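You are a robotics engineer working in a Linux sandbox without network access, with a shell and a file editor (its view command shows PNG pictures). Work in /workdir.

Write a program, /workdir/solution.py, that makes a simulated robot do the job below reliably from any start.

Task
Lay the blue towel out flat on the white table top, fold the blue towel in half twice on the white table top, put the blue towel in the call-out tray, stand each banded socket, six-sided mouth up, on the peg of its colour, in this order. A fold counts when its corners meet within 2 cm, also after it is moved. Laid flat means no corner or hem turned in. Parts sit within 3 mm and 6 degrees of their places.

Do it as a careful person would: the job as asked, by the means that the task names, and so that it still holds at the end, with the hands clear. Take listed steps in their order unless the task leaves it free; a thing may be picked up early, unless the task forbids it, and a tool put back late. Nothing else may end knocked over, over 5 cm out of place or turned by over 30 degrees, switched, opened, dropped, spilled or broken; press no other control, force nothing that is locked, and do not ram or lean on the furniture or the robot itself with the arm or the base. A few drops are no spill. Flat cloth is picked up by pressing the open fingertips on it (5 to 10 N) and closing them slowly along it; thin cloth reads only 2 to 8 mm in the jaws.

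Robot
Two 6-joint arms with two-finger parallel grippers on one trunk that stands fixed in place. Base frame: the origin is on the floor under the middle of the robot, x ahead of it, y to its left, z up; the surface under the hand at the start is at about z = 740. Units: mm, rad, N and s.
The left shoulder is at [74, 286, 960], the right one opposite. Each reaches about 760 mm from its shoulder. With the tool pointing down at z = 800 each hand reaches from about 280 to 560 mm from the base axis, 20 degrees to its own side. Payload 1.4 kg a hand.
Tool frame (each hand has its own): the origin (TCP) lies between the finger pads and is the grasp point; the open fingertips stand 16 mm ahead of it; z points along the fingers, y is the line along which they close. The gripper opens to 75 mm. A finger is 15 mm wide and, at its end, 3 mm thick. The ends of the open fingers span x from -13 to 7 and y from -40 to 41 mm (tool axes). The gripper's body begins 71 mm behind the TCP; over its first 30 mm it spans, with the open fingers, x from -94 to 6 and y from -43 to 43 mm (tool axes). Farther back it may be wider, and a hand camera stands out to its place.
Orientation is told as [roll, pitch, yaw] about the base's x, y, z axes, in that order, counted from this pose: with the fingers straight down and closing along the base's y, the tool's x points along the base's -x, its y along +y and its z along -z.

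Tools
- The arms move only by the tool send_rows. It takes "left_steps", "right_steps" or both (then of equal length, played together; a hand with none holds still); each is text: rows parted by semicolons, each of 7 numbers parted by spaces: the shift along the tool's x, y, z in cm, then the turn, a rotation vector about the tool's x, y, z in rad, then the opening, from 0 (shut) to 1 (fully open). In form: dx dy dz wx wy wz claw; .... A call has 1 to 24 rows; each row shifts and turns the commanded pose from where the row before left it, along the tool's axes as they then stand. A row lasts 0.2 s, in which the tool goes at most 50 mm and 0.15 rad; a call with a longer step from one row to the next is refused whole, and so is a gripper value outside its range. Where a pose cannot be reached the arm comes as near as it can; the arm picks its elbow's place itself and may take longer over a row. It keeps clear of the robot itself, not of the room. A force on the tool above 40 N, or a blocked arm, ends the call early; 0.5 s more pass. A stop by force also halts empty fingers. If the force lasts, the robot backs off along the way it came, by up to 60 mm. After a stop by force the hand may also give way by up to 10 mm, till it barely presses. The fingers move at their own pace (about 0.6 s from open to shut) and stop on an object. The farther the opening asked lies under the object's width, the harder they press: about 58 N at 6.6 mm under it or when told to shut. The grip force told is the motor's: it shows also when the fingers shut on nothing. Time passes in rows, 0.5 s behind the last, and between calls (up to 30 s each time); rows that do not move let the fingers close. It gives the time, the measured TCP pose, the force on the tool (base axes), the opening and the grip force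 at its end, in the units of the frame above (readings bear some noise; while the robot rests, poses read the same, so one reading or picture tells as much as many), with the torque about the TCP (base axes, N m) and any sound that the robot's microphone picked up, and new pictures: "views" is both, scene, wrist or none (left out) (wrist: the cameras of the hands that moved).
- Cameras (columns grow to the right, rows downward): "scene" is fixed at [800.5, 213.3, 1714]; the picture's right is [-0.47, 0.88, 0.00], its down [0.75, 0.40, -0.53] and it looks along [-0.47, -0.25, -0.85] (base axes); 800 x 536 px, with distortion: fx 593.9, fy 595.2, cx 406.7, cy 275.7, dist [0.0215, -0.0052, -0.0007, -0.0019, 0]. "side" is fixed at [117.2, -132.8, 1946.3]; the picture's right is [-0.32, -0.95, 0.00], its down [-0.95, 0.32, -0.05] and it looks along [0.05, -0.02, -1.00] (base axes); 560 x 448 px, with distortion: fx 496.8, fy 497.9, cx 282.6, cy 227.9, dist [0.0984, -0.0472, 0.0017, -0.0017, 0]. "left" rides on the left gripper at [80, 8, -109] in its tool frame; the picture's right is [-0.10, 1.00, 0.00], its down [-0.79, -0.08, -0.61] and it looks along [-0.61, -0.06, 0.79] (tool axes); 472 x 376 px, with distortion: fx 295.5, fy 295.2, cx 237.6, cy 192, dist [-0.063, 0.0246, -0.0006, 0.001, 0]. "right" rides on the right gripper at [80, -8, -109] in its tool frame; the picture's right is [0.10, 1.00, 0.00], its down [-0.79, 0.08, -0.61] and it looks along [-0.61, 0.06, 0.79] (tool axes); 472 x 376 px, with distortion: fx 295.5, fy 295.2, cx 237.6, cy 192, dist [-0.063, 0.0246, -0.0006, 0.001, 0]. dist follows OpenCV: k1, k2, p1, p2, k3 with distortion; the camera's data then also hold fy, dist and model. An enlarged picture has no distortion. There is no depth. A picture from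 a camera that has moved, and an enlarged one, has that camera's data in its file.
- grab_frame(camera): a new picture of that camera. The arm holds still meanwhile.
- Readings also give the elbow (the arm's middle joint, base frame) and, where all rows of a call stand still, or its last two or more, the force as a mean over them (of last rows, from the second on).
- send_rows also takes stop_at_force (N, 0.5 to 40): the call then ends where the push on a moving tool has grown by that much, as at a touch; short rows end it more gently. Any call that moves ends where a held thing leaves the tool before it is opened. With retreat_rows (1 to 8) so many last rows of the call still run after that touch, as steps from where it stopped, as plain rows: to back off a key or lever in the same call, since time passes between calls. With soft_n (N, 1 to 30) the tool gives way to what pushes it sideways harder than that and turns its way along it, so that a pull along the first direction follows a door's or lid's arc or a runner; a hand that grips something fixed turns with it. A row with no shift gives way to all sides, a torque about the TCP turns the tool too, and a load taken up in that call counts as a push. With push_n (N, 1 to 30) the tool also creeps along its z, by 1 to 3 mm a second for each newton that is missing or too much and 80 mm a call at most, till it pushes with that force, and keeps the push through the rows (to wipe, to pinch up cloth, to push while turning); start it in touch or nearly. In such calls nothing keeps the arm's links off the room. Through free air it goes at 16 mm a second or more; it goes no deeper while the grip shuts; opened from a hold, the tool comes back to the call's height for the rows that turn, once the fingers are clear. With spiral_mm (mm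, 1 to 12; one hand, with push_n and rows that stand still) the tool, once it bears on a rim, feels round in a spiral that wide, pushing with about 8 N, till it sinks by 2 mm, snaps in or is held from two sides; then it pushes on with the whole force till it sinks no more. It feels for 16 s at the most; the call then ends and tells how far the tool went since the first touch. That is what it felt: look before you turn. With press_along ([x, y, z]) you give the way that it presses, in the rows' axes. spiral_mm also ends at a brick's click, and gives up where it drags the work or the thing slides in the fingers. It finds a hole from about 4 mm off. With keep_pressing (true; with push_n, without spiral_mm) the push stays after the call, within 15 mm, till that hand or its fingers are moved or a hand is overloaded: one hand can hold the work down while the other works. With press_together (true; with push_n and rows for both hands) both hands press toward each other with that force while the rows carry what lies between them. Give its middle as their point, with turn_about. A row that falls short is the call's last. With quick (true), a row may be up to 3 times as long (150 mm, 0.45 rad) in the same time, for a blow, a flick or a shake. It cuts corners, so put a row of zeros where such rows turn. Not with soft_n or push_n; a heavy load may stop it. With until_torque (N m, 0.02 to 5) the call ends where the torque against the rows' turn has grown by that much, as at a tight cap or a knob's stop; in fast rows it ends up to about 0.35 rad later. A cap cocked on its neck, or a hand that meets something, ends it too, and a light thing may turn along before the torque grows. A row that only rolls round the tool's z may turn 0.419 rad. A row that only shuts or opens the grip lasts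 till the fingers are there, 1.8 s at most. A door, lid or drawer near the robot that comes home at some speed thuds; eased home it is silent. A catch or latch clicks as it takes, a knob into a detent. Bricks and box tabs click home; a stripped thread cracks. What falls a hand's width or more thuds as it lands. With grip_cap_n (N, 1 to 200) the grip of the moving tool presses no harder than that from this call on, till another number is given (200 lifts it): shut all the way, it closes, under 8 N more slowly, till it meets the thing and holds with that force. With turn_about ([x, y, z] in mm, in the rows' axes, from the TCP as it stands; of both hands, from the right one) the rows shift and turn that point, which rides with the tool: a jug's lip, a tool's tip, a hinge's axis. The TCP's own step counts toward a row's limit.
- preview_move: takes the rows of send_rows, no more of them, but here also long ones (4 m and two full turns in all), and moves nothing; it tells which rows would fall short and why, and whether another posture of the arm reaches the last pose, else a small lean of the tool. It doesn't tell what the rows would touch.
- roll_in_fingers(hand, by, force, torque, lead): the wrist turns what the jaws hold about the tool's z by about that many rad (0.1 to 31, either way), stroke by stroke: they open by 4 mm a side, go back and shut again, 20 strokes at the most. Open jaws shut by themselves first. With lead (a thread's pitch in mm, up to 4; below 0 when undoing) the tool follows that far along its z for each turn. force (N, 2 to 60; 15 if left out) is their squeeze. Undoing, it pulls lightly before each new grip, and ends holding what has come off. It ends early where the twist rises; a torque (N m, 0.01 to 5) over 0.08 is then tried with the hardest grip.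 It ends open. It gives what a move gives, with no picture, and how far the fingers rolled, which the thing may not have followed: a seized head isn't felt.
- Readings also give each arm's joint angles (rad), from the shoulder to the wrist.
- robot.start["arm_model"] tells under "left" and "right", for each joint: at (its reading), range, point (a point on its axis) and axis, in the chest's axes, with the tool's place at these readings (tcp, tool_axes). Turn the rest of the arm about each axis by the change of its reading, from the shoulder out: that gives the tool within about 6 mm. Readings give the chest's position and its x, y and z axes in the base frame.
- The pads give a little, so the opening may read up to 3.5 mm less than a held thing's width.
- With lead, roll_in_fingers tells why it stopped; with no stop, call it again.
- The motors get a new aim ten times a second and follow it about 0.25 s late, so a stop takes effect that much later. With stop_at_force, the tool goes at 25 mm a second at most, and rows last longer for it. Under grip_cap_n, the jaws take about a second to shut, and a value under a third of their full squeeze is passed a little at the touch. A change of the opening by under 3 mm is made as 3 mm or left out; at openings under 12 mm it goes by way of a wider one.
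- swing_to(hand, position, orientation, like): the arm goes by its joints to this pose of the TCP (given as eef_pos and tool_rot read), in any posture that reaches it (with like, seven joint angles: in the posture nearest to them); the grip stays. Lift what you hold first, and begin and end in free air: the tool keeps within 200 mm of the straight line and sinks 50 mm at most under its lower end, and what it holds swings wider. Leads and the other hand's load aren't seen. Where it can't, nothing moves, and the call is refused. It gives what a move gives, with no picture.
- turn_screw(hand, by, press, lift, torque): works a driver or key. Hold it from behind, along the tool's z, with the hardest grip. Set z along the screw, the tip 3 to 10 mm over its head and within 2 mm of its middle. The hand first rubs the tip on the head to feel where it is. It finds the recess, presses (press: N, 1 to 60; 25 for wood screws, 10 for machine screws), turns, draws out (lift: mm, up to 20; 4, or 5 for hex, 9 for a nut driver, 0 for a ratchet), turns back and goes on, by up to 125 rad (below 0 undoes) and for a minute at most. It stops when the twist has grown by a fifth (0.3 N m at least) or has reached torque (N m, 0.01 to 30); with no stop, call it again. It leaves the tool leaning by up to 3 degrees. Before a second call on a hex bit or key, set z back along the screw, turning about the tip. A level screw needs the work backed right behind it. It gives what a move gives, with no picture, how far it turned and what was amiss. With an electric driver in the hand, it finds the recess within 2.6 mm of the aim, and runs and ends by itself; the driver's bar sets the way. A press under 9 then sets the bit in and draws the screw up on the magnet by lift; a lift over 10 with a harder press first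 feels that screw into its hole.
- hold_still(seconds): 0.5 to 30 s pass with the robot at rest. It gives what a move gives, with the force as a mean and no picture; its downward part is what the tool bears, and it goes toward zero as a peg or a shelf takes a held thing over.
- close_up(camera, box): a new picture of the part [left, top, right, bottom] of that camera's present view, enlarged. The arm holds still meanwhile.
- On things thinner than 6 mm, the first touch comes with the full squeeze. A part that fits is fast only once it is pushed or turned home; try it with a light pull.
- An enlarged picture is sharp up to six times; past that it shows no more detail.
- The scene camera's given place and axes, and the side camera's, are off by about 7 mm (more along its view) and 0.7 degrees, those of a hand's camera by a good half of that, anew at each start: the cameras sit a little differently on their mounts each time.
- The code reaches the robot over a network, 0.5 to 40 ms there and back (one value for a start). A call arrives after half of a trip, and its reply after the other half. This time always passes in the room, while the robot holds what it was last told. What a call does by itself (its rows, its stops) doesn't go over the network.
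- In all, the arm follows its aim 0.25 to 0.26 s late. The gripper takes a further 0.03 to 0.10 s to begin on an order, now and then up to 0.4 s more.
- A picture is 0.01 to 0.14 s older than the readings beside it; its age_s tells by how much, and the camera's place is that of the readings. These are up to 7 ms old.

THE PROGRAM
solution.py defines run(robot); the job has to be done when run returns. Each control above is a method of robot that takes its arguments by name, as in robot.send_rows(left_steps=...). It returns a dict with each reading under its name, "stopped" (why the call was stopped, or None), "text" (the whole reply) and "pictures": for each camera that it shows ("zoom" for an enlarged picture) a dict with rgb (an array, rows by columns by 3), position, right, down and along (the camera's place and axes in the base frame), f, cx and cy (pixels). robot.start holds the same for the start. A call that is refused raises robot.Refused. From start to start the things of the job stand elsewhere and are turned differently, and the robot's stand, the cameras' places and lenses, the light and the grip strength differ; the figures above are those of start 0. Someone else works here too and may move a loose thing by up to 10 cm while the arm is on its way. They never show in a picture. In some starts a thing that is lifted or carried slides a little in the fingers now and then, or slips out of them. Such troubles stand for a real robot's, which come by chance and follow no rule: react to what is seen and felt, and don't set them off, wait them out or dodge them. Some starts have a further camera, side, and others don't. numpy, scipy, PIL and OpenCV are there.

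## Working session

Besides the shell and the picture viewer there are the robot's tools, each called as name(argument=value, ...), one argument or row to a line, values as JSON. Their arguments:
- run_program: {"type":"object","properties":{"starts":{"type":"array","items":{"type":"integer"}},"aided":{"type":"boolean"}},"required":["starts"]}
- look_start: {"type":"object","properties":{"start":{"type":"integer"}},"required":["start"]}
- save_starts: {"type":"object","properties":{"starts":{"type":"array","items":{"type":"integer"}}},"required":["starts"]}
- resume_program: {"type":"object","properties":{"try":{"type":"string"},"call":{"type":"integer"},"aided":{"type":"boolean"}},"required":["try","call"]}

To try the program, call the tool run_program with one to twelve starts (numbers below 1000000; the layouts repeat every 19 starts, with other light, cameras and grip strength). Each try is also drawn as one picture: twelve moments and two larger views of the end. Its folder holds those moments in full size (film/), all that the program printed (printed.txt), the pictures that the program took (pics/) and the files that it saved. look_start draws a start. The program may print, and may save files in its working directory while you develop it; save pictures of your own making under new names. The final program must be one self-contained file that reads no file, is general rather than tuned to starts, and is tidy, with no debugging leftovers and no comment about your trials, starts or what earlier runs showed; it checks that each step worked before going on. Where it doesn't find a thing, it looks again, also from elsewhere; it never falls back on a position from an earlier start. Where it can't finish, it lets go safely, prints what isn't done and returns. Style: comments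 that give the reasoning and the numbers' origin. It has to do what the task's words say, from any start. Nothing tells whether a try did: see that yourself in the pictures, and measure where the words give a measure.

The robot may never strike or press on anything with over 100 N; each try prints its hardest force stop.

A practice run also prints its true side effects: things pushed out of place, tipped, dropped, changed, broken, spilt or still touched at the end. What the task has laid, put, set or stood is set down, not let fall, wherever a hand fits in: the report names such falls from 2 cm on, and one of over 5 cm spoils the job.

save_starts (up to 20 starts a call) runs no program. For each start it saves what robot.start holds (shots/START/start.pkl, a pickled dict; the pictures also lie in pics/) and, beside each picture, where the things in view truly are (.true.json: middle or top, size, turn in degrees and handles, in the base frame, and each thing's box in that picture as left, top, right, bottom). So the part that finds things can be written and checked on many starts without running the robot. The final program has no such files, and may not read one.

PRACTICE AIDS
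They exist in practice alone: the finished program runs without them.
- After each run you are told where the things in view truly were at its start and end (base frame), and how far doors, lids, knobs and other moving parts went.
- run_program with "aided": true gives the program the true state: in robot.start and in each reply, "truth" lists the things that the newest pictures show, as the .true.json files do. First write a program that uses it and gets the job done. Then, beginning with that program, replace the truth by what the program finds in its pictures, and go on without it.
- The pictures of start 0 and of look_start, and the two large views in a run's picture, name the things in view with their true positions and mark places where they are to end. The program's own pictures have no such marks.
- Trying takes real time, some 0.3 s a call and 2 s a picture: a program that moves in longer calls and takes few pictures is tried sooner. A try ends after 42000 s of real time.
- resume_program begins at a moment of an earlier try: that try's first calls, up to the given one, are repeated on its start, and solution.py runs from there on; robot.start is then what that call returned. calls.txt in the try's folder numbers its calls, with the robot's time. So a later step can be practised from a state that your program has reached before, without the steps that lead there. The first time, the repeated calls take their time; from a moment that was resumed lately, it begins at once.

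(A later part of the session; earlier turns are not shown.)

```bash
cd /workdir && cat src/62_lay.py
```

```text
# ----------------------------------------------------------------------------------------------
# Laying the towel out flat
# ----------------------------------------------------------------------------------------------

BITE = 18.0      # how far over its tip a hanging corner is taken
JAMMED = 8.0     # the jaws read no more than this on thin cloth (task)
TIP_Z = 1030.0   # just over the shoulders, where level fingers reach freely
HANG_Z = 1500.0  # from here the longest hang ends at TIP_Z
GRIP_INSET = 19.0  # from a side hem to the middle of the pinch
LONGEST_HEM_SPAN = TOWEL_LONG - 4  # hands that stand farther apart hold a diagonal
CURLED, TURNED_IN = 8.0, 12.5  # by how much a corner falls short of the hems' crossing; the least that folds over is 15 mm
SLACK = np.array([13.0, 10.0, 13.0, 10.0])  # by how much the flat towel's sides may be short; a hem that is turned in takes 15 mm or more
DROP = TOWEL_SHORT - HELD  # how far the towel hangs under a pinched long hem


class Laying(Cloth):
    """Hangs the towel from a long hem and draws it onto the table, till it lies flat.

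    What hung lowest comes to lie cleanly. So the towel is first drawn outward, which leaves
    clean corners on the near side, and then by those toward the robot.
    """

    def __init__(self, shop):
        super().__init__(shop)
        self.known_corner, self.missed_corners, self.turns = None, [], 0
        self.random = np.random.default_rng(0)  # varies the choice of corner, so that a failure is not repeated

    def lay_out(self, anew):
        """Returns the flat towel's outline. With `anew`, it is not left as it lies even if that is flat."""
        lane, tries, last, patience, slack = self.lane, 0, None, 3, np.inf
        while not self.shop.out_of_time(0.7):  # the rest of the time is for folding and for the sockets
            outlines = self.survey()
            outline, area = outlines[0], outlines[0].area / TOWEL_AREA
            box, short_by, blunt = self.flaws(outline)
            keep, anew = not anew and self.right_side_up(outline), False
            log('flat? short by %s area %.3f blunt %s turn %s' % (fmt(short_by), area, fmt(blunt), not keep))
            if keep and self.is_flat(outline, TURNED_IN if last == 'pressed' else CURLED):
                return outline
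            if keep and last != 'pressed' and self.is_flat(outline, 25):
                for k in np.flatnonzero(blunt >= CURLED):
                    self.press_corner(outline, box[k], unit(unit(box[k - 1] - box[k]) + unit(box[k - 3] - box[k])))
                last = 'pressed'
                continue
            patience, slack = patience - (short_by.sum() > slack - 4), short_by.sum()
            if patience > 0 and area > 0.86 and (short_by >= SLACK).any() and short_by.max() < 58 and blunt.max() < 25:
                self.spread_ridge(outlines, (short_by - SLACK).argmax(), short_by.max())
                continue
            self.turns += area > 0.86
            ends = [outline.extreme(-lane.out + way * lane.side) for way in (-1, 1)]
            open_enough = (area > 0.55 and dist(*ends) > 0.72 * TOWEL_LONG
                           or last == 'outward' and area > 0.45 and dist(*ends) > 0.88 * TOWEL_LONG)
            grips = [self.plan_pinch(outline, hand, end, heading(ends[1] - ends[0])) for hand, end in zip(HANDS, ends)] \
                if open_enough and tries < 3 else [None]
            if all(grips):
                log('near hem', fmt(ends), '%.0f' % dist(*ends), last)
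                span = self.pinch_corners({hand: grip[1:] for hand, grip in zip(HANDS, grips)}) \
                    and self.hang(DROP + 70, taut=abs(dist(*ends) - TOWEL_LONG) < 8)
                whole_hem = span and abs(span + 2 * GRIP_INSET - TOWEL_LONG) < 25
                tries += 0.3 if whole_hem else 1
                inward = whole_hem and last == 'outward'
            else:
                tries, inward = 0, False
                span = self.take_any_corner(outlines) and self.take_lowest_corner() and self.take_long_hem()
            last, patience, slack = 'inward' if inward else 'outward', 3, np.inf
            log('LAY', last, span)
            if not (span and (self.lay_inward(span) if inward else self.lay_outward(span))):
                last = None
                self.put_down()
        raise GiveUp('the towel would not lie flat')

    def right_side_up(self, outline):
        """Whether the near left corner, which ends on top of the packet, can be trusted not to curl.

        The towel's weave makes one diagonal 5 to 25 mm shorter, and that one's corners curl once they have been creased.
        Laying the towel anew turns it over, but also creases it. So the demand sinks with each turn.
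        """
        box, _, blunt = self.flaws(outline)
        own, other = (np.ptp(outline.rim @ unit(box[k + 2] - box[k])) for k in (0, 1))
        log('diagonals %.1f' % (own - other))
        return own - other > 5 or own - other > -8 - 6 * self.turns and blunt[0] < 3.5 + self.turns / 2 or self.shop.out_of_time(0.55)

    def flaws(self, outline):
        """The corners from the near left on, how short the sides are and how blunt the corners.
        A hem turned in makes a side short, a corner turned in leaves it blunt."""
        box = outline.rectangle(self.lane.side)
        return box, np.tile([TOWEL_LONG, TOWEL_SHORT], 2) - dist(box, np.roll(box, -1, 0)), dist(box[:, None], outline.rim).min(1)

    def is_flat(self, outline, bluntest=TURNED_IN):
        _, short_by, blunt = self.flaws(outline)
        return outline.area > 0.975 * TOWEL_AREA and -18 < short_by.min() and (short_by < SLACK).all() and blunt.max() < bluntest

    def stroking_hand(self, points, headings):
        """The hand and the axes that follow the points on the table most uprightly, with the jaws closing along
        one of the headings, best the middle one. None if there are none."""
        choices = [(abs(lean) + abs(closing - np.median(headings)) / 2, hand, aim(yaw, lean)) for hand in HANDS for closing in headings
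                   for yaw in (closing - np.pi / 2, closing + np.pi / 2)
                   for lean in [self.rig.least_lean(hand, [*points, points[0] + 100 * UP], yaw)] if lean is not None]
        return min(choices, key=lambda choice: choice[0])[1:] if choices and self.shop.free_for_fingers(np.array(points)).all() else None

    def press_corner(self, outline, corner, inward):
        """A corner that was creased stands up. The shut fingers find the cloth's height, skim out over the corner and press it down."""
        rig, first, last = self.rig, corner + 40 * inward, corner + 6 * inward
        grip = self.stroking_hand([first, last], heading(inward) + np.arange(-1, 1.1, 0.5))
        if grip is None:
            return
        hand, R = grip
        exact = self.aim_at(outline, {hand: (first, R)}, 100)
        if exact and self.touch_down(exact, 0.0, WIPE_FORCE):
            tip = rig.tip(hand) + 6 * UP
            rig.move({hand: [(tip, R), (tip + last - first, R)]}, speed=SLOW)
            rig.set_jaws(hand, [0] * 10, **self.pressing([hand], PINCH_FORCE))
            rig.shift(hand, 50 * UP, speed=120)
        log('pressed corner', hand, fmt(corner))
        self.park([hand])

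    def spread_ridge(self, outlines, side, slack):
        """A pinch can leave a ridge that is stiffer than the towel's hold on the table, so that no wiping opens it.
        The fingertips stand astride it at the side that it shortens, and part; the one on the larger piece stays at rest."""
        outline, opening = outlines[0], np.clip(FULL_OPENING - slack - 8, 44, 55)
        hems = [other.rectangle(self.lane.side)[[side, side - 3]] for other in outlines]
        shares = np.linspace(0, 1, 300)
        share = shares[sum(other.roughness(a + shares[:, None] * (b - a)) for other, (a, b) in zip(outlines, hems)).argmax()]
        a, b = hems[0]
        way = unit(b - a) * np.sign(share - 0.5)
        spot = outline.pinch_spot(a + share * (b - a), aim(heading(way) + np.pi / 2), opening, 4, lambda points: np.ones(len(points), bool))
        grip = None if spot is None else self.stroking_hand([spot, spot + 0.7 * (FULL_OPENING - opening) * way], [heading(way)])
        log('SPREAD', side, '%.0f at %.2f' % (slack, share), fmt(spot), grip and grip[0])
        if grip is None:
            return self.draw_out(outline)
        exact = self.aim_at(outline, {grip[0]: (spot, grip[1])}, 100)
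        if exact and self.touch_down(exact, opening, PINCH_FORCE):
            snap(self, 'astride')
            # Half of the jaws' stroke would keep that finger at rest, but the soft arm falls short of what it is told.
            self.slide_jaws(list(exact), FULL_OPENING, PINCH_FORCE, lambda before, after: np.r_[0.7 * (after - before) * way, 0, 0, 0])
            snap(self, 'spread')
            self.rig.shift(grip[0], 50 * UP, speed=120)

    def draw_out(self, outline):
        """Draws the open towel away from the chest by its far hem, as far as the lane allows."""
        lane = self.lane
        spot = outline.middle + 100 * lane.out
        way = lane.out * min(lane.depth - ((outline.rim - lane.origin) @ lane.out).max() + 5, 55)
        grip = self.stroking_hand([spot, spot + way], heading(lane.side) + np.arange(-1, 1.1, 0.5))
        exact = grip and self.aim_at(outline, {grip[0]: (spot, grip[1])}, 120)
        log('DRAW OUT', fmt(way), grip and grip[0], bool(exact))
        if exact and self.touch_down(exact, 0.0, WIPE_FORCE):
            step = np.r_[self.rig.axes(grip[0]).T @ way / 12 / 10, 0, 0, 0, 0]
            self.rig.send({grip[0]: [step] * 12}, **self.pressing(exact, WIPE_FORCE))
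            self.rig.shift(grip[0], 50 * UP, speed=120)

    def likely_corners(self, outlines):
        """The first outline's corners. One that lies on the table is in the same place in all views."""
        corners = outlines[0].corners()
        for other in outlines[1:]:
            seconds = other.corners()
            for corner in corners:
                same = [c.trust for c in seconds if dist(c.point, corner.point) < 12]
                corner.trust = (corner.trust + max(same, default=0.0)) / 2
        return corners

    def take_any_corner(self, outlines):
        """The right hand pinches what looks most like a corner; the nearer it is, the longer the towel hangs.
        Smooth cloth is preferred, as a pinch through folds keeps the towel bunched.

        What it cannot reach, the left hand takes, so as to put it down in the lane.
        """
        outline, corners = outlines[0], self.likely_corners(outlines)
        for hand in ('right', 'left'):
            choices = []
            for corner in corners:
                grip = self.plan_pinch(outline, hand, corner.point, heading(corner.point - outline.middle) + np.pi / 2)
                if grip:
                    known = self.known_corner is not None and dist(corner.point, self.known_corner) < 65
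                    missed = sum(dist(corner.point, point) < 25 for point in self.missed_corners)
                    rough = min(outline.sharpest_line(grip[2], reach=45, inset=7, percent=97), 0.05)
                    worth = corner.trust + 0.3 * known - missed - 12 * rough + dist(corner.point, outline.middle) / 600 - grip[0] / 200
                    choices.append((worth + self.random.uniform(0, 0.2), corner.point, grip[1:]))
            if choices:
                _, point, grip = max(choices, key=lambda choice: choice[0])
                taken = self.pinch_corners({hand: grip})
                self.known_corner, self.missed_corners = None, [] if taken else self.missed_corners + [point]
                return taken and hand == 'right'
        return False

    def hanging_place(self):
        """A spot over the lane that is far enough from both shoulders for level fingers."""
        spots = np.array([self.lane.place(out, side) for out in range(100, 300, 20) for side in range(0, 400, 20)])
        cost = (np.abs(dist(spots, SHOULDER['left']) - 590) + 2 * np.maximum(320 - dist(spots, SHOULDER['right']), 0)
                + 2 * np.maximum(dist(spots, SHOULDER['right']) - 400, 0) + np.maximum(150 - self.shop.gap(spots), 0))
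        return spots[cost.argmin()]

    def take_lowest_corner(self):
        """Wherever the towel hangs from, its lowest point is a corner. The left hand takes that in the air."""
        rig, place = self.rig, self.hanging_place()
        yaw = heading(place - SHOULDER['right'])
        clear = 200 if self.lane.gap(rig.tip('right')) < 30 else LONGEST_HANG
        if not self.carry({'right': [rig.within_reach('right', at_height(rig.tip('right'), TABLE_Z + clear), rig.axes('right')),
                                     (at_height(place, max(1200, TABLE_Z + clear)), aim(yaw, 1.1)), (at_height(place, HANG_Z), aim(yaw, 1.95))]}, speed=200):
            return False
        yaw, lowest = heading(place - SHOULDER['left']), at_height(place, TIP_Z)
        for twist in (0.7, -1.4, 1.05, 0):
            rig.jaws['left'] = FULL_OPENING
            held, views = rig.tip('right'), []
            for turn, back in ((0, 220), (-0.6, 190), (0.5, 190), (0, 90)):
                lean = 1.5 if back > 100 else 1.6 + max(lowest[2] - 1020, 0) / 550
                R = aim(yaw + (-0.1 if turn > 0 else turn), lean)  # facing it from the right, the wrist would meet the post
                rig.move({'left': rig.way_to('left', lowest - back * aim(yaw + turn, lean)[:, 2], R)}, speed=240, rest=1)
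                views.append(rig.look('left'))
                if turn >= 0:
                    lowest = lowest_point(views, held, lambda view, points: rig.clear_of_fingers('left', view, points))
                if not self.holds('right'):
                    return False
                too_high = 200 if lowest is None else min(lowest[2] - TIP_Z, 200)
                if too_high > 90 and held[2] > HANG_Z - 30:  # a short hang is lowered to the left hand
                    self.carry({'right': [(held - too_high * UP, rig.axes('right'))]}, speed=150)
                    lowest = at_height(place, TIP_Z)
                    break
                if lowest is None:
                    return False
            else:
                log('lowest', fmt(lowest)); true_corners()
                rig.go('left', lowest + BITE * UP + 26 * R[:, 2], R, speed=100, rest=1)
                rig.set_jaws('left', [50, 25, 0, 0, 0])
                if self.holds('left') and rig.opening('left') < JAMMED:
                    return True
                # A corner that shows its face meets the jaws with its hems, and jams or springs out. So the towel is turned.
                rig.set_jaws('left', [FULL_OPENING] * 3)
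                rig.shift('left', -160 * R[:, 2], speed=120)
                self.carry({'right': [(rig.tip('right'), rot(twist * UP) @ rig.axes('right'))]})
        return False

    def take_long_hem(self):
        """The left hand keeps its corner while the right one moves to the other end of its long hem.

        Held by a diagonal, the towel lies down as two triangles. The long hem must be the upper
        one's, since what lies on a hem stays draped over it when it is lifted; laying the towel
        outward instead puts the other triangle on top. Returns the hands' span.
        """
        rig, lane = self.rig, self.lane
        span = self.hang(DROP + 100)
        for _ in range(3):
            # Under a diagonal the side corners hang 170 to 250 mm deep.
            if not (span and self.carry(self.hem_poses(span, [(lane.depth, 290), (lane.depth, 255), (lane.depth - 150, 170), (60, 30), (40, 20)]), speed=130)):
                return None
            self.middle = lane.place(TOWEL_SHORT / 2, span / 2)
            outline, corner = self.free_hem_end(rig.tip('right'))
            if corner is None and outline.area > 0.65 * TOWEL_AREA:  # it was the hem already
                return self.hang(DROP + 130)
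            if corner is None and span > 330:
                if not (self.carry(self.hem_poses(span, [(60, 200), (15, 290)]), speed=170)
                        and self.carry(self.hem_poses(span, [(15, 255), (170, 165), (300, 30), (320, 20)],
                                                      [(15, 255), (110, 190), (150, 110), (150, 100)]), speed=130)):
                    return None
                released = rig.tip('right')
                self.let_go(['right'])
                self.park(['right'])
                outline, corner = self.free_hem_end(released)
            else:
                self.let_go(['right'])
            grip = corner is not None and self.plan_pinch(outline, 'right', corner, heading(corner - rig.tip('left')))
            if not (grip and self.pinch_corners({'right': grip[1:]})):
                break
            span = self.hang(DROP + 130)
            if not span or span < LONGEST_HEM_SPAN:
                return span
        else:
            return None
        # The kept corner is a true one. Hung from that next time, the towel comes down by a diagonal.
        if self.carry({'left': rig.carry_poses('left', [lane.place(70, 0, 2 * SET_DOWN)], heading(lane.side))}, speed=100):
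            self.known_corner = rig.tip('left')
            self.let_go(['left'])
        return None

    def free_hem_end(self, other):
        """An outline and a corner in it, away from the `other` one, from which a long hem runs uncovered to the left hand."""
        held = self.rig.tip('left')
        outlines = self.survey(park=False)
        choices = [(outline.hem_evidence(corner.point, held), corner.trust, outline, corner.point)
                   for outline in outlines for corner in outline.corners()
                   if 0.75 < np.linalg.norm(corner.point - held) / TOWEL_LONG < 1.03 and dist(corner.point, other) > 150]
        log('hem ends', ' '.join('%s %.2f %.2f' % (fmt(c[3]), c[0], c[1]) for c in choices))
        choices = [choice for choice in choices if choice[0] > 0.5 and not choice[2].runs_under(choice[3], held)]
        return max(choices, key=lambda choice: choice[0] + choice[1] / 2)[2:] if choices else (outlines[0], None)

    def hang(self, up, taut=False):
        """Lifts the towel between the hands and pulls it taut. Returns their span, or None if it slipped."""
        rig = self.rig
        span = np.linalg.norm(rig.tip('right') - rig.tip('left')) - (0 if taut else 10)
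        ends = self.hem_poses(span, [(150, up)])
        rise = max(TABLE_Z + 190 - min(rig.tip(hand)[2] for hand in HANDS), 0)
        if not self.carry({hand: [rig.within_reach(hand, rig.tip(hand) + rise * UP, rig.axes(hand))] + ends[hand] for hand in HANDS}, speed=170):
            return None
        if not all(rig.reached(hand, ends[hand][0][0]) for hand in HANDS) and not self.carry(ends):
            return None
        span = span if taut else self.stretch()
        log('span', span); rig.look('scene'); true_corners()
        return span

    def stretch(self):
        """The right hand creeps away till the cloth is taut. The push is told beyond the joints'
        friction, which would set off a stop by force at once."""
        rig, span = self.rig, 0.0
        while all(map(self.holds, HANDS)):
            line = rig.tip('right') - rig.tip('left')
            if np.linalg.norm(line) < span + 12 or np.linalg.norm(line) > TOWEL_DIAGONAL:
                return np.linalg.norm(line) - 12  # this much the pull has stretched it
            span = np.linalg.norm(line)
            rig.set_jaws('right', [0] * 12, push_n=4.0, press_along=(rig.axes('right').T @ unit(line)).tolist())
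        return None

    def lay_outward(self, span):
        """The lower hem meets the table on a gentle slope, which turns it backward wherever it hangs
        between 170 and 260 mm deep. How the held hem lands does not matter."""
        last = min(self.lane.depth - 40, 290)
        if not self.carry(self.hem_poses(span, [(10, 310), (10, 265), (145, 170), (last, 75), (last - 40, 20)]), speed=130):
            return False
        self.let_go(HANDS)
        self.middle = self.lane.place(TOWEL_SHORT / 2, span / 2)
        return True

    def lay_inward(self, span):
        """Draws the towel toward the robot. The hem hangs over the pinch's ridge like a flap; sinking
        a little backward at the end turns it forward, under the leading fingertips."""
        first = self.lane.depth
        last = max(first - 290, 90)  # the near hem ends 90 mm nearer than this
        touch = first - last - 190  # the rest of the way lays the hanging length down
        way = [(first, DROP + 40), (first, DROP + 18), (first - touch, DROP - 30), (last + 40, 62), (last, 50)]
        if not self.carry(self.hem_poses(span, way), speed=130):
            return False
        snap(self, 'over')
        down = self.hem_poses(span, [(last + 15, SET_DOWN)])
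        for hand, [(tip, R)] in down.items():  # the leading fingertip goes a little lower, so that it surely draws the hem
            lean = self.rig.least_lean(hand, [tip, tip - 50 * self.lane.out], yaw_of(R))
            down[hand] = [(tip, R if lean is None else trailing(aim(yaw_of(R), lean), -self.lane.out, 0.07))]
        if not self.carry(down, speed=SLOW):
            return False
        snap(self, 'down')
        # The fingertips press on the cloth and open, the trailing ones at rest; then they wipe the ridge flat.
        opening = PINCH_OPENING + 8
        self.rig.set_jaws(HANDS, [0] * 8, **self.pressing(HANDS, WIPE_FORCE + 0.5))
        self.wipe([(opening / 16, 0, opening * k / 8) for k in range(1, 9)] + [(5, 1.5, opening)] * 8)
        self.middle = self.lane.place(TOWEL_SHORT / 2, span / 2)
        return True
```

```bash
cd /workdir && cat src/64_fold.py
```

```text
# ----------------------------------------------------------------------------------------------
# Planning the folds and the way into the tray
# ----------------------------------------------------------------------------------------------

PACKET_LONG, PACKET_WIDE = TOWEL_LONG / 2, TOWEL_SHORT / 2
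# Outlines of a well-folded towel, as measured: folded once, folded twice, and lying in the bay, 4 mm nearer to the cameras.
STRIP, PACKET, PACKET_IN_BAY = (434.0, 145.0), (217.0, 151.0), (222.0, 152.0)
END_INSET = 22.0  # from the short hems to the pinches of the first fold
HALF_DROP = (TOWEL_SHORT - PINCH_OPENING) / 2  # how far the halves hang under these pinches
CREASE_GRIP, CREASE_OPENING = (25.0, 7.5), 45.0  # for the second fold: from the short hem and from the first crease
# The second fold's half circle: degrees, height, tilt, and what is added to the radius. It starts slack, so that the
# cloth buckles and is not dragged. It ends high, as the whole weight of the upper half would draw the lower one along.
PAGE_TURN = ((20, 60, 0.0, -8), (35, 60, 0.2, -8), (50, 50, 0.4, -8), *((angle, 45, 0.4, 0) for angle in range(65, 141, 15)),
             (155, 55, 0.4, 0), (169, 55, 0.4, -1), (174.5, 35, 0.4, -2), (177.5, 15, 0.4, -2))
SPINE_OPENING, SPINE_DEEP = 36.0, 13.0  # from some 20 mm on, the inner finger pleats the top layer and draws it off the others
TRAILER = 110.0  # from the grip on the spine to the middle of what drags on the table
SCOOP_LEANS = (0.0, 0.1, -0.1, 0.2, -0.2, 0.3, -0.3, 0.4, -0.4, 0.5, 0.6)


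def scoop_axes(yaw, lean, facing, layers, opening):
    """Tilted so that the outer fingertip runs on the table while the inner one bears on the layers."""
    return trailing(aim(yaw, lean), facing, layers / max(opening, 11.5))


class Bed:
    """Where the folded towel lies: from the first crease's left end, `along` that crease and `out` to the hems."""

    def __init__(self, corner, along, length=TOWEL_LONG):
        self.corner, self.along, self.out, self.length = at_height(corner, TABLE_Z), along, np.cross(UP, along), length

    def place(self, along, out, up=0.0):
        return self.corner + along * self.along + out * self.out + up * UP


class FoldPlans:
    """The hands' ways for a bed. Each plan comes with its strain: about the radians by which the arms'
    reach keeps the hands off their best poses, and infinity where there is no way."""

    def __init__(self, shop):
        self.shop, self.rig = shop, shop.rig

    def best_bed(self):
        """The bed on which all three steps strain least. Swinging the hanging towel round would shift its halves."""
        shop, choices = self.shop, []
        for out, side, turn in product(range(45, 130, 15), range(-160, 50, 20), (-0.15, 0, 0.15)):
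            bed = Bed(shop.lane.place(out, side), rot(turn * UP) @ shop.lane.side)
            corner = np.array([toward(angle) for angle in np.radians(np.arange(30, 151, 10))]) * np.hypot(PACKET_LONG + 10, PACKET_WIDE)
            swept = np.array([bed.place(along, out) for along in np.linspace(-10, TOWEL_LONG + 10, 9) for out in (-5, 60, 120, 190)]
                             + [bed.place(PACKET_LONG + along, out) for along, out, _ in corner])
            if shop.gap(swept).min() > 15 and shop.edge.depth(swept).min() > 10:
                choices.append((self.first_fold(bed)[0] + abs(turn) + abs(side) / 1000, bed))
        best = (np.inf, None)
        for strain, bed in sorted(choices, key=lambda choice: choice[0]):
            strain += self.page_turn(Bed(bed.place(0, -12), bed.along))[0] if strain < best[0] else 0  # the crease may land this much nearer
            strain += self.into_tray(Bed(bed.place(PACKET_LONG, 0), bed.along))[0] if strain < best[0] else 0
            best = min(best, (strain, bed), key=lambda choice: choice[0])
        if best[1] is None:
            raise GiveUp('there is no place on the table where the hands can fold the towel')
        log('bed', '%.2f' % best[0], fmt(best[1].corner), '%.0f' % np.degrees(heading(best[1].along)))
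        return best[1]

    def first_fold(self, bed, leans=(0.4, 0.2)):
        """Strain and poses that lower the hanging halves and draw them toward the robot, crease first.

        The fingers trail where the arm needs that for its reach.
        """
        paths, strain = {}, 0.0
        for hand, along, lean in zip(HANDS, (END_INSET, TOWEL_LONG - END_INSET), leans):
            paths[hand], R = [], aim(heading(bed.along), lean)
            for out, up in ((190, HALF_DROP + 37), (186, HALF_DROP + 12), (136, HALF_DROP - 16), (36, 24), (16, SET_DOWN + 2)):
                tip = bed.place(along, out, up)
                trail = next((t for t in np.arange(0, 0.9, 0.1) if self.rig.room(hand, tip, trailing(R, -bed.out, t)) > 0.05), None)
                if trail is None:
                    return np.inf, None
                paths[hand].append((tip, trailing(R, -bed.out, trail)))
                strain += trail / 6
        return strain, paths

    @staticmethod
    def half_circle(bed, lean):
        """Poses that lead the crease's left end round its middle to the right end. The fingers lean only at the start."""
        poses = []
        for angle, up, tilt, more in PAGE_TURN:
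            spoke = rot(-np.radians(angle) * UP) @ -bed.along
            tip = bed.place(bed.length / 2, 0, up) + (bed.length / 2 - CREASE_GRIP[0] + more) * spoke
            poses.append((tip, trailing(aim(heading(spoke), lean * max(1 - angle / 140, 0)), np.cross(spoke, UP), tilt)))
        return poses

    def page_turn(self, bed):
        """Strain, and the right hand's lean at the crease's left end."""
        for lean in SCOOP_LEANS:
            scoop = [(bed.place(*CREASE_GRIP, up), scoop_axes(heading(-bed.along), lean, -bed.out, 3, CREASE_OPENING)) for up in (0, 30, 60, 100)]
            if all(self.rig.room('right', *pose) > 0.08 for pose in scoop + self.half_circle(bed, lean)):
                return 2 * abs(lean), lean
        return np.inf, None

    def drag_way(self, packet):
        """The fingers' way with the spine, from the packet's left end over the tray's near rim into the bay.

        The packet follows like a trailer. Lists the fingers' place and the packet's heading.
        """
        forward, step = self.shop.into_bay(), 10.0
        # The way keeps to the left, the first crease's side, so that the loose corners stay off the bay's wall.
        wall = at_height(self.shop.rail.place(BAY_CENTRE) - BAY_HALF[1] * forward + 8 * np.cross(UP, forward), TABLE_Z)
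        tip, course = packet.place(SPINE_DEEP + 15, PACKET_WIDE / 2), heading(-packet.along)
        tail, way, last = tip + TRAILER * packet.along, [], PACKET_LONG - SPINE_DEEP + 20
        while (tip - wall) @ forward < last and len(way) < 150:
            ahead = wall + ((tip - wall) @ forward + 70) * forward
            course += np.clip(wrap(heading(ahead - tip) - course), -step / 80, step / 80)
            tip = tip + step * toward(course)
            tail = tip - TRAILER * unit(tip - tail)
            # The rim is 28 mm high, and the spine droops beside the fingers.
            up = np.interp((tip - wall) @ forward, [-110, -45, 20, 90, last - 20, last], [28, 48, 56, 52, 42, 26])
            way.append((tip + up * UP, heading(tip - tail)))
        return way[::-1][::4][::-1]

    def into_tray(self, packet):
        """Strain, hand, spot and yaw and lean for the scoop, and poses into the bay."""
        rig, shop, way, best = self.rig, self.shop, self.drag_way(packet), (np.inf, None, None, None)
        tails = np.array([tip - TRAILER * toward(course) for tip, course in way])
        crossing = np.abs(shop.rail.tray_gap(tails) - 60).argmin()
        strain = 2 * abs(wrap(way[crossing][1] - heading(shop.into_bay()))) + sum(dist(tails, place).min() < 115 for place in shop.sockets.values())
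        spot, facing = packet.place(SPINE_DEEP - SPINE_OPENING / 2, PACKET_WIDE / 2), -packet.along
        for hand, turn in product(HANDS, (-np.pi / 2, np.pi / 2)):
            yaw = heading(facing) + turn
            for lean in SCOOP_LEANS:
                first, last = (scoop_axes(yaw, lean, facing, 4, opening) for opening in (SPINE_OPENING, 0))
                if min(rig.room(hand, spot, first), rig.room(hand, spot + 120 * UP, first), rig.room(hand, spot - 45 * facing, last)) > 0.06:
                    steps = [self.drawing(hand, tip, course, turn) for tip, course in way]
                    best = min(best, (strain + 2 * abs(lean) + max(off for off, _ in steps), hand, (spot, yaw, lean), [pose for _, pose in steps]),
                               key=lambda choice: choice[0])
                    break
        return best

    def drawing(self, hand, tip, course, turn):
        """Strain and pose of a hand that draws the packet. It leans outward and lags in its turn as its reach needs."""
        tipping = np.cross(unit(at_height(tip - SHOULDER[hand], 0)), UP)
        for lean, lag in sorted(product(np.arange(0, 1.25, 0.1), np.arange(-0.6, 0.61, 0.15)), key=lambda off: np.abs(off).sum()):
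            R = rot(tipping * lean) @ trailing(aim(course + turn + lag), toward(course), 0.3)
            if self.rig.room(hand, tip, R, 0) > 0.05:
                return lean + abs(lag), (tip, R)
        return np.inf, None


# ----------------------------------------------------------------------------------------------
# Folding the towel and putting it in the tray
# ----------------------------------------------------------------------------------------------

class Towel(Laying):
    def __init__(self, shop):
        super().__init__(shop)
        self.plans = FoldPlans(shop)
        self.along = shop.lane.side  # the way that the towel's long hems run
        self.strip, self.retries = STRIP, 0

    def fold_into_tray(self):
        """Takes the towel from state to state. A step that has left it as it lay is tried again;
        if that does not help, or if a step has spoilt it, it is laid out anew."""
        steps = self.fold_lengthwise, self.fold_across, self.put_in_tray
        states = (self.is_flat,
                  lambda outline: self.is_folded(outline, self.strip),
                  lambda outline: self.is_folded(outline, PACKET),
                  self.is_in_tray)
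        outline, done = self.lay_out(False), 0
        while done < len(steps):
            made = steps[done](outline)
            self.put_down()
            outline = self.survey()[0]
            log('STEP', done, made); fold_data(self, done + made)
            if made and states[done + 1](outline):
                done, self.retries = done + 1, 0
            elif self.retries < 2 and states[done](outline):
                self.retries += 1
            else:
                outline, done, self.retries = self.lay_out(True), 0, 0

    def fold_lengthwise(self, outline):
        """Both hands pinch the towel along its middle and lift it: the ridge becomes the crease,
        and the halves hang corner to corner. Then it is laid on the table again."""
        rig, bed = self.rig, self.plans.best_bed()
        box = outline.rectangle(self.lane.side)
        ends = np.array([box[0] + box[3], box[1] + box[2]]) / 2
        along = unit(ends[1] - ends[0])
        self.strip = np.maximum(STRIP, [dist(*ends), 0])  # a mosaic can show the towel a little too long
        spots = ends + np.outer([END_INSET, -END_INSET], along)
        # A hand keeps one lean all the way, so as not to wring the crease.
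        leans = [[lean for lean in np.arange(0, 0.81, 0.05) if all(rig.room(hand, spot + up * UP, aim(heading(along), lean)) > 0.06 for up in (0, 90))]
                 for hand, spot in zip(HANDS, spots)]
        strain, leans = min(((self.plans.first_fold(bed, pair)[0] + sum(pair), pair) for pair in product(*leans)), default=(np.inf, None))
        log('fold1', strain, leans)
        grips = strain < np.inf and self.aim_at(outline, {hand: (spot, aim(heading(along), lean)) for hand, spot, lean in zip(HANDS, spots, leans)}, 100)
        if not (grips and self.close_on(grips)):
            return False
        if not self.carry({hand: [(at_height(rig.tip(hand), CLOTH_Z + HALF_DROP + 40), rig.axes(hand))] for hand in HANDS}, speed=100):
            return False
        spare = dist(*spots) - (TOWEL_LONG - 2 * END_INSET)
        paths = self.plans.first_fold(bed, leans)[1]
        paths['right'] = [(tip + spare * bed.along, R) for tip, R in paths['right']]
        if not self.carry(paths, speed=100):
            return False
        self.let_go(HANDS, -bed.out)
        self.middle, self.along = bed.place(TOWEL_LONG / 2, PACKET_WIDE / 2), bed.along
        return True

    def bed_of(self, outline):
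        """Set by the far corners, so that a fold across the bed's middle brings these together."""
        box = outline.rectangle(self.along)
        along = unit(box[2] - box[3])
        return Bed(box[0], along, (box[2] + box[3] - 2 * box[0]) @ along)

    def scoop(self, hand, spot, yaw, lean, facing, layers, opening):
        """Takes all layers at a folded edge: the inner finger pins them while the outer one runs under them
        from the bare table. The hand follows by half of the jaws' stroke, which keeps the inner finger at rest."""
        def motion(a, b):
            before, after = (scoop_axes(yaw, lean, facing, layers, gap) for gap in (a, b))
            return np.r_[(b - a) / 2 * facing, rotvec(after @ before.T)]

        return self.close_on({hand: (spot, scoop_axes(yaw, lean, facing, layers, opening))}, opening, 7.5, 2.0 * layers, motion=motion)

    def fold_across(self, outline):
        """The right hand scoops up the crease at the left end, and turns that half over like a page.

        The crease is stiff and leads the rest of the half round with it, so the layers stay as they lie.
        The hand's own camera first finds both of the crease's ends.
        """
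        seen = self.bed_of(outline)
        lean, ends = self.plans.page_turn(seen)[1], []
        log('fold2', fmt(seen.corner), '%.0f' % np.degrees(heading(seen.along)), lean, '%.0f' % seen.length)
        if lean is None:
            return False
        for along, R in ((seen.length - CREASE_GRIP[0], trailing(aim(heading(seen.along)), -seen.out, 0.2)),
                         (CREASE_GRIP[0], scoop_axes(heading(-seen.along), lean, -seen.out, 3, CREASE_OPENING))):
            exact = self.aim_at(outline, {'right': (seen.place(along, CREASE_GRIP[1]), R)}, 120)
            if exact is None:
                return False
            ends.append(exact['right'][0])
        along = unit(ends[0] - ends[1])
        bed = Bed(Bed(ends[1], along).place(*np.negative(CREASE_GRIP)), along, dist(*ends) + 2 * CREASE_GRIP[0])
        if not self.scoop('right', ends[1], heading(-along), lean, -bed.out, 3, CREASE_OPENING):
            return False
        snap(self, 'scooped', seen)
        poses = self.plans.half_circle(bed, lean)
        if not (self.carry({'right': poses[:-2]}, speed=80) and self.carry({'right': poses[-2:]}, speed=SLOW)):
            return False
        snap(self, 'turned')
        self.let_go(['right'], -bed.out, 34.0)
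        self.middle, self.along = bed.place(1.5 * PACKET_LONG, PACKET_WIDE / 2), bed.along
        return True

    def put_in_tray(self, outline):
        """Scoops up the packet's spine and draws it over the rim. The rest stays flat, so the layers keep their places."""
        rig = self.rig
        self.shop.follow_tray()
        packet, forward = self.bed_of(outline), self.shop.into_bay()
        _, hand, grip, poses = self.plans.into_tray(packet)
        log('into tray', hand, '%.2f' % _, grip and grip[2])
        if hand is None:
            return False
        spot, yaw, lean = grip
        spot = spot + 3 * self.retries * packet.along  # a spine that got away is taken deeper
        exact = self.aim_at(outline, {hand: (spot, scoop_axes(yaw, lean, -packet.along, 4, SPINE_OPENING))}, 120)
        if not (exact and self.scoop(hand, exact[hand][0], yaw, lean, -packet.along, 4, SPINE_OPENING)):
            return False
        snap(self, 'scooped')
        if not self.carry({hand: poses}, speed=80):
            return False
        snap(self, 'dragged')
        R = rig.axes(hand)
        ahead = 25 * R[:, 1] * np.sign(R[:, 1] @ forward)
        rig.jaws[hand] = 50.0  # the outer finger makes way for the spine to unroll, and must not sink in doing so
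        rig.shift(hand, at_height(ahead, abs(ahead[2])), speed=SLOW, rest=2)
        rig.shift(hand, 20 * UP - 50 * R[:, 2], speed=SLOW)
        self.middle, self.along = poses[-1][0] - 70 * forward, -forward
        return True

    def is_folded(self, outline, size, behind_rim=False):
        """Layers that miss each other by the task's 20 mm make a side 10 mm too long. A corner that is turned in
        leaves the outline blunt, or shows as a line on the layers under it.

        A mosaic's scale is unsure by 2 %, and its pictures are taken from so low that the tray's rim can hide a part.
        """
        box = outline.rectangle(self.along)
        over = dist(box, np.roll(box, -1, 0)) - np.tile(size, 2)
        blunt = dist(box[:, None], outline.rim).min(1)
        log('folded? over', fmt(over), 'blunt', fmt(blunt), 'area %.3f' % (outline.area / np.prod(size)), 'line %.3f' % outline.sharpest_line(box[2]))
        most = 12.0 if self.by_mosaic else 8.5
        whole = behind_rim and self.by_mosaic or over.min() > -most and blunt.max() < 16
        return whole and over.max() < most and outline.area < 1.07 * np.prod(size) and outline.sharpest_line(box[2]) < 0.033

    def is_in_tray(self, outline):
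        self.shop.follow_tray()
        rail = self.shop.rail
        beyond = (np.abs(rail.local(outline.rim) - BAY_CENTRE)[:, :2] - BAY_HALF).max()
        log('beyond the bay %.0f' % beyond)
        return self.is_folded(outline, PACKET_IN_BAY, behind_rim=True) and beyond < 8
```

```bash
cd /workdir && cat src/80_job.py; grep -n "" runs/152_start43/printed.txt | sed -n 1,140p | cut -c1-220 | grep -v "^[0-9]*: *$" | grep -n -i "stage\|flat?\|SPREAD\|DRAW\|fold\|LAY" | head -60
```

```text
# ----------------------------------------------------------------------------------------------
# The job
# ----------------------------------------------------------------------------------------------

TIME_LIMIT = 6000.0  # s; four times what the job usually takes


class Shop:
    """What is known of the workplace: the tray, the table's edge, the sockets and the towel's lane."""

    def __init__(self, rig, calibration):
        self.rig, self.rail = rig, calibration.rail
        self.edge = TableEdge(self.rail, [fitted for name, _, fitted, _ in calibration.sightings if name in HANDS]
                              + [self.rail.seen_from(view) for view in rig.fixed.values()])
        self.sockets = {}
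        self.lane = None
        self.bay_filling = 0.0
        rig.ground = self.ground

    def gap(self, points, but=None):
        """Distance on the table to the tray or the nearest socket's side."""
        gaps = [self.rail.tray_gap(points)] + [dist(points, place) - 14 for k, place in self.sockets.items() if k != but]
        return np.min(gaps, 0)

    def ground(self, points):
        """Height of what stands near the points."""
        heights = [np.where(self.rail.tray_gap(points) < 25, RAIL_Z + PEG_HEIGHT - 1, TABLE_Z)]
        heights += [np.where(dist(points, place) < 39, place[2] + HALF_LENGTH + 1, TABLE_Z) for place in self.sockets.values()]
        return np.max(heights, 0)

    def out_of_time(self, share=1.0):
        return self.rig.reply['clock'] > share * TIME_LIMIT

    def follow_tray(self):
        """Checks in the fixed cameras whether the tray has been moved, and notes its new place if so."""
        rail, fits = self.rail, []
        for name in self.rig.fixed:
            view = self.rig.look_at(name, rail.place([(x, y, 0) for x in (-140, 120) for y in (-260, 260)]))
            score, found = search_rail(view, rail.origin, 120, rail.yaw + np.radians(np.arange(-30, 31, 3)))
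            fit, shift, turn = Sight(view, found.origin).fit_rail(found, found.origin, 200)
            log('tray', name, '%.2f %.2f' % (score, fit), fmt(found.origin + shift - rail.origin, 1), '%.3f' % (found.yaw + turn - rail.yaw))
            if score > 0.2 and fit > 0.2:
                fits.append((fit, Rail(*(found.origin + shift)[:2], found.yaw + turn)))
        if fits and all(dist(found.place(PEGS), rail.place(PEGS)).max() > 6 for _, found in fits):
            self.rail = max(fits, key=lambda fit: fit[0])[1]

    def into_bay(self):
        """The bay's long axis, pointing away from the lane."""
        return self.rail.R[:, 1] * np.sign(self.rail.R[:, 1] @ (self.rail.origin - self.lane.place(0, TOWEL_LONG / 2)))

    def free_for_fingers(self, points):
        in_bay = (np.abs(self.rail.local(points) - BAY_CENTRE)[..., :2] < BAY_HALF - 15).all(-1)
        return in_bay | (self.gap(points) > 20) & (self.edge.depth(points) > 8) & (chest_gap(at_height(points, 800)) > 10)

    def bed(self, points):
        """Height of what a thing at the points rests on: the table, the rail, or the bay's floor and what is in it."""
        on_rail = self.rail.local(points)[..., 0] < BAY_CENTRE[0] - BAY_HALF[0]
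        return np.where(self.rail.tray_gap(points) > 0, TABLE_Z, np.where(on_rail, RAIL_Z, TABLE_Z + 4 + self.bay_filling))


def clear_lane(shop, sockets):
    """Chooses the towel's lane, and moves aside the sockets that the towel would sweep over."""
    sockets.survey(range(9))
    shop.lane = lane = Lane(shop.rail, shop.edge, shop.sockets.values())
    corners = [lane.place(out, side) for out in (0, lane.depth - 30) for side in (0, TOWEL_DIAGONAL)]
    corners.append(shop.rail.place(BAY_CENTRE) - BAY_HALF[1] * shop.into_bay())
    swept = cv2.convexHull(np.float32(np.vstack([Cloth(shop).survey()[0].rim, corners])[:, :2]))
    sockets.clear(lambda place, margin: -cv2.pointPolygonTest(swept, (float(place[0]), float(place[1])), True) < SOCKET_BERTH + margin)


def let_go_safely(rig):
    """Lowers whatever is still held till it rests, and takes the hands away."""
    for hand in HANDS:
        if rig.jaws[hand] == 0 and rig.opening(hand) > 0.7:
            rig.go(hand, at_height(rig.tip(hand), min(rig.tip(hand)[2], CARRY_Z + HALF_LENGTH)), speed=100)
            rig.set_jaws(hand, [0] * 20, push_n=2.0, press_along=(rig.axes(hand).T @ -UP).tolist())
            rig.set_jaws(hand, [PINCH_OPENING] * 3)
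    rig.park()


def run(robot):
    rig = Rig(robot)
    undone = 'the towel is not folded in the tray, and the sockets are not on their pegs'
    try:
        calibration = Calibration(rig)
        calibration.run()
        shop = Shop(rig, calibration)
        sockets = Sockets(shop)
        clear_lane(shop, sockets)
        Towel(shop).fold_into_tray()
        undone, shop.bay_filling = 'not all sockets are on their pegs', 10.0
        missing = sockets.stand_all()
        print('Not done: no socket stands on the peg for ' + ', '.join(missing) if missing else 'The job is done.')
    except (GiveUp, robot.Refused) as reason:
        print('Not done: %s (%s).' % (undone, reason))
    let_go_safely(rig)
```

```bash
cd /workdir && ls runs | grep 152; ls runs/152_start43 ; sed -n 1,200p runs/152_start43/printed.txt | cut -c1-200 | head -20; cat dev/lay4.py; cat dev/p46.py
```

```text
152_start41
152_start43
152_start47
152_start48
152_start50
152_start52
152_start54
152_start56
152_start57
152_start66
152_start83
152_start89
calls.txt
film
film.png
log.txt
pics
printed.txt
solution.py
state.pkl
v002_scene.jpg
v003_scene.jpg
v004_side.jpg
v008_left.jpg
v011_left.jpg
v014_left.jpg
v017_left.jpg
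v020_left.jpg
v023_left.jpg
v026_left.jpg
v031_right.jpg
v034_right.jpg
v037_right.jpg
v040_right.jpg
v043_right.jpg
v046_right.jpg
v049_right.jpg
v051_scene.jpg
v052_side.jpg
v053_scene.jpg
v054_scene.jpg
v055_scene.jpg
v056_side.jpg
v057_side.jpg
v058_side.jpg
v059_scene.jpg
v060_side.jpg
v061_scene.jpg
v062_side.jpg
v065_right.jpg
v077_left.jpg
v081_left.jpg
v084_left.jpg
v087_left.jpg
v090_left.jpg
v099_left.jpg
v110_scene.jpg
v111_side.jpg
v114_right.jpg
v126_left.jpg
v129_left.jpg
v132_left.jpg
v135_left.jpg
v141_scene.jpg
v144_scene.jpg
v145_side.jpg
v152_scene.jpg
v153_side.jpg
v156_right.jpg
v166_scene.jpg
v174_scene.jpg
v175_side.jpg
v179_left.jpg
v182_right.jpg
v191_scene.jpg
v193_scene.jpg
v195_scene.jpg
v202_scene.jpg
v203_side.jpg
v206_right.jpg
v211_scene.jpg
v213_scene.jpg
v217_scene.jpg
v218_side.jpg
v219_scene.jpg
v220_side.jpg
v221_scene.jpg
v222_side.jpg
v223_scene.jpg
v224_side.jpg
v225_scene.jpg
v226_side.jpg
v230_left.jpg
v233_right.jpg
v243_scene.jpg
v251_scene.jpg
v252_side.jpg
v256_left.jpg
v259_right.jpg
v268_scene.jpg
v270_scene.jpg
v272_scene.jpg
v279_scene.jpg
v280_side.jpg
v284_left.jpg
v287_right.jpg
v298_scene.jpg
v306_scene.jpg
v307_side.jpg
v311_left.jpg
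v314_right.jpg
v323_scene.jpg
v325_scene.jpg
v327_scene.jpg
v334_scene.jpg
v335_side.jpg
v338_right.jpg
v343_scene.jpg
v345_scene.jpg
v349_scene.jpg
v350_side.jpg
v354_left.jpg
v357_right.jpg
v372_scene.jpg
v373_side.jpg
v376_right.jpg
v380_right.jpg
v387_scene.jpg
v391_scene.jpg
v396_scene.jpg
v397_side.jpg
v398_scene.jpg
v399_side.jpg
v402_right.jpg
v409_scene.jpg
v412_scene.jpg
v418_scene.jpg
v419_side.jpg
v420_scene.jpg
v421_side.jpg
v422_scene.jpg
views.pkl
RES end t797 wall 2745
"""one line a start: each lay's kind and the area that it left; near flat also true face (g/B), believed turn, flaws"""
import sys, glob, re, pickle, numpy as np
for d in sorted(glob.glob('/workdir/runs/%s_start*' % sys.argv[1]), key=lambda d: int(d.split('start')[1])):
    if len(sys.argv) > 2 and d.split('start')[1] not in sys.argv[2:]: continue
    L = open(d + '/log.txt').read().split('\n'); kind = '-'; out = []; air = ''
    lane = pickle.load(open(d + '/state.pkl', 'rb'))['lane']; A = np.array([lane['side'], lane['out']])
    for i, l in enumerate(L):
        if l.startswith('     towel'): c = np.array(eval(l.split()[1]), float)
        if l.startswith('lowest'): air = 'A'
        if l.startswith('LAY'): kind = air + l.split()[1][0] + ('X' if l.split()[2] in ('None', 'False') else ''); air = ''
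        if l.startswith('pressed corner'): kind = 'p'
        if l.startswith('RES state'): out.append('S' + l[9]); kind = '-'
        if l.startswith('flat?'):
            a = l.split(); s = '%s%.0f' % (kind, 100 * float(a[5]))
            if float(a[5]) > 0.85:
                nl = int(np.argmax(((c - c.mean(0)) @ A.T) @ (-1, -1)))
                s += '(%s%s %s %s)' % ('gB'[nl % 2], {'True': 'T', 'False': 'F', 'None': '?'}[a[9]], a[3][1:-1], a[7][1:-1])
            out.append(s); kind = 'w'
    print(d.split('start')[1] + ':', ' '.join(out))
_run = run
_T = Towel.__init__
def _dT(self, shop):
    save_state(shop.rig, Dbg.cal, edge=vars(shop.edge), lane=vars(shop.lane), sockets=shop.sockets); print('towel begins at', Dbg.n, 't%.0f' % shop.rig.reply['clock'], 'lane', fmt(shop.lane.origin), fmt(shop.lane.out, 2), shop.lane.depth)
    Dbg.verbose = True; Dbg.shop = shop; _T(self, shop)
Towel.__init__ = _dT
_L = Laying.lay_out
def _dL(self, anew):
    o = _L(self, anew); metrics('flat', self); return o
Laying.lay_out = _dL
STOP_AT = 1250
_oot = Shop.out_of_time
Shop.out_of_time = lambda self, share=1.0: share > 0.6 and self.rig.reply['clock'] > STOP_AT
Sockets.stand_all = lambda self: []
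@guarded
def run(robot):
    if round(float(robot.start['pictures']['scene']['position'][0]), 1) in [833.1, 693.9, 1014.3]:
        robot.start['pictures'].pop('side', None); print('NO SIDE', loud=True)
    _run(robot); Dbg.rig.look('scene')
    print('RES end t%.0f' % Dbg.rig.reply['clock'], 'wall %.0f' % (time.time() - Dbg.t0), loud=True)
```

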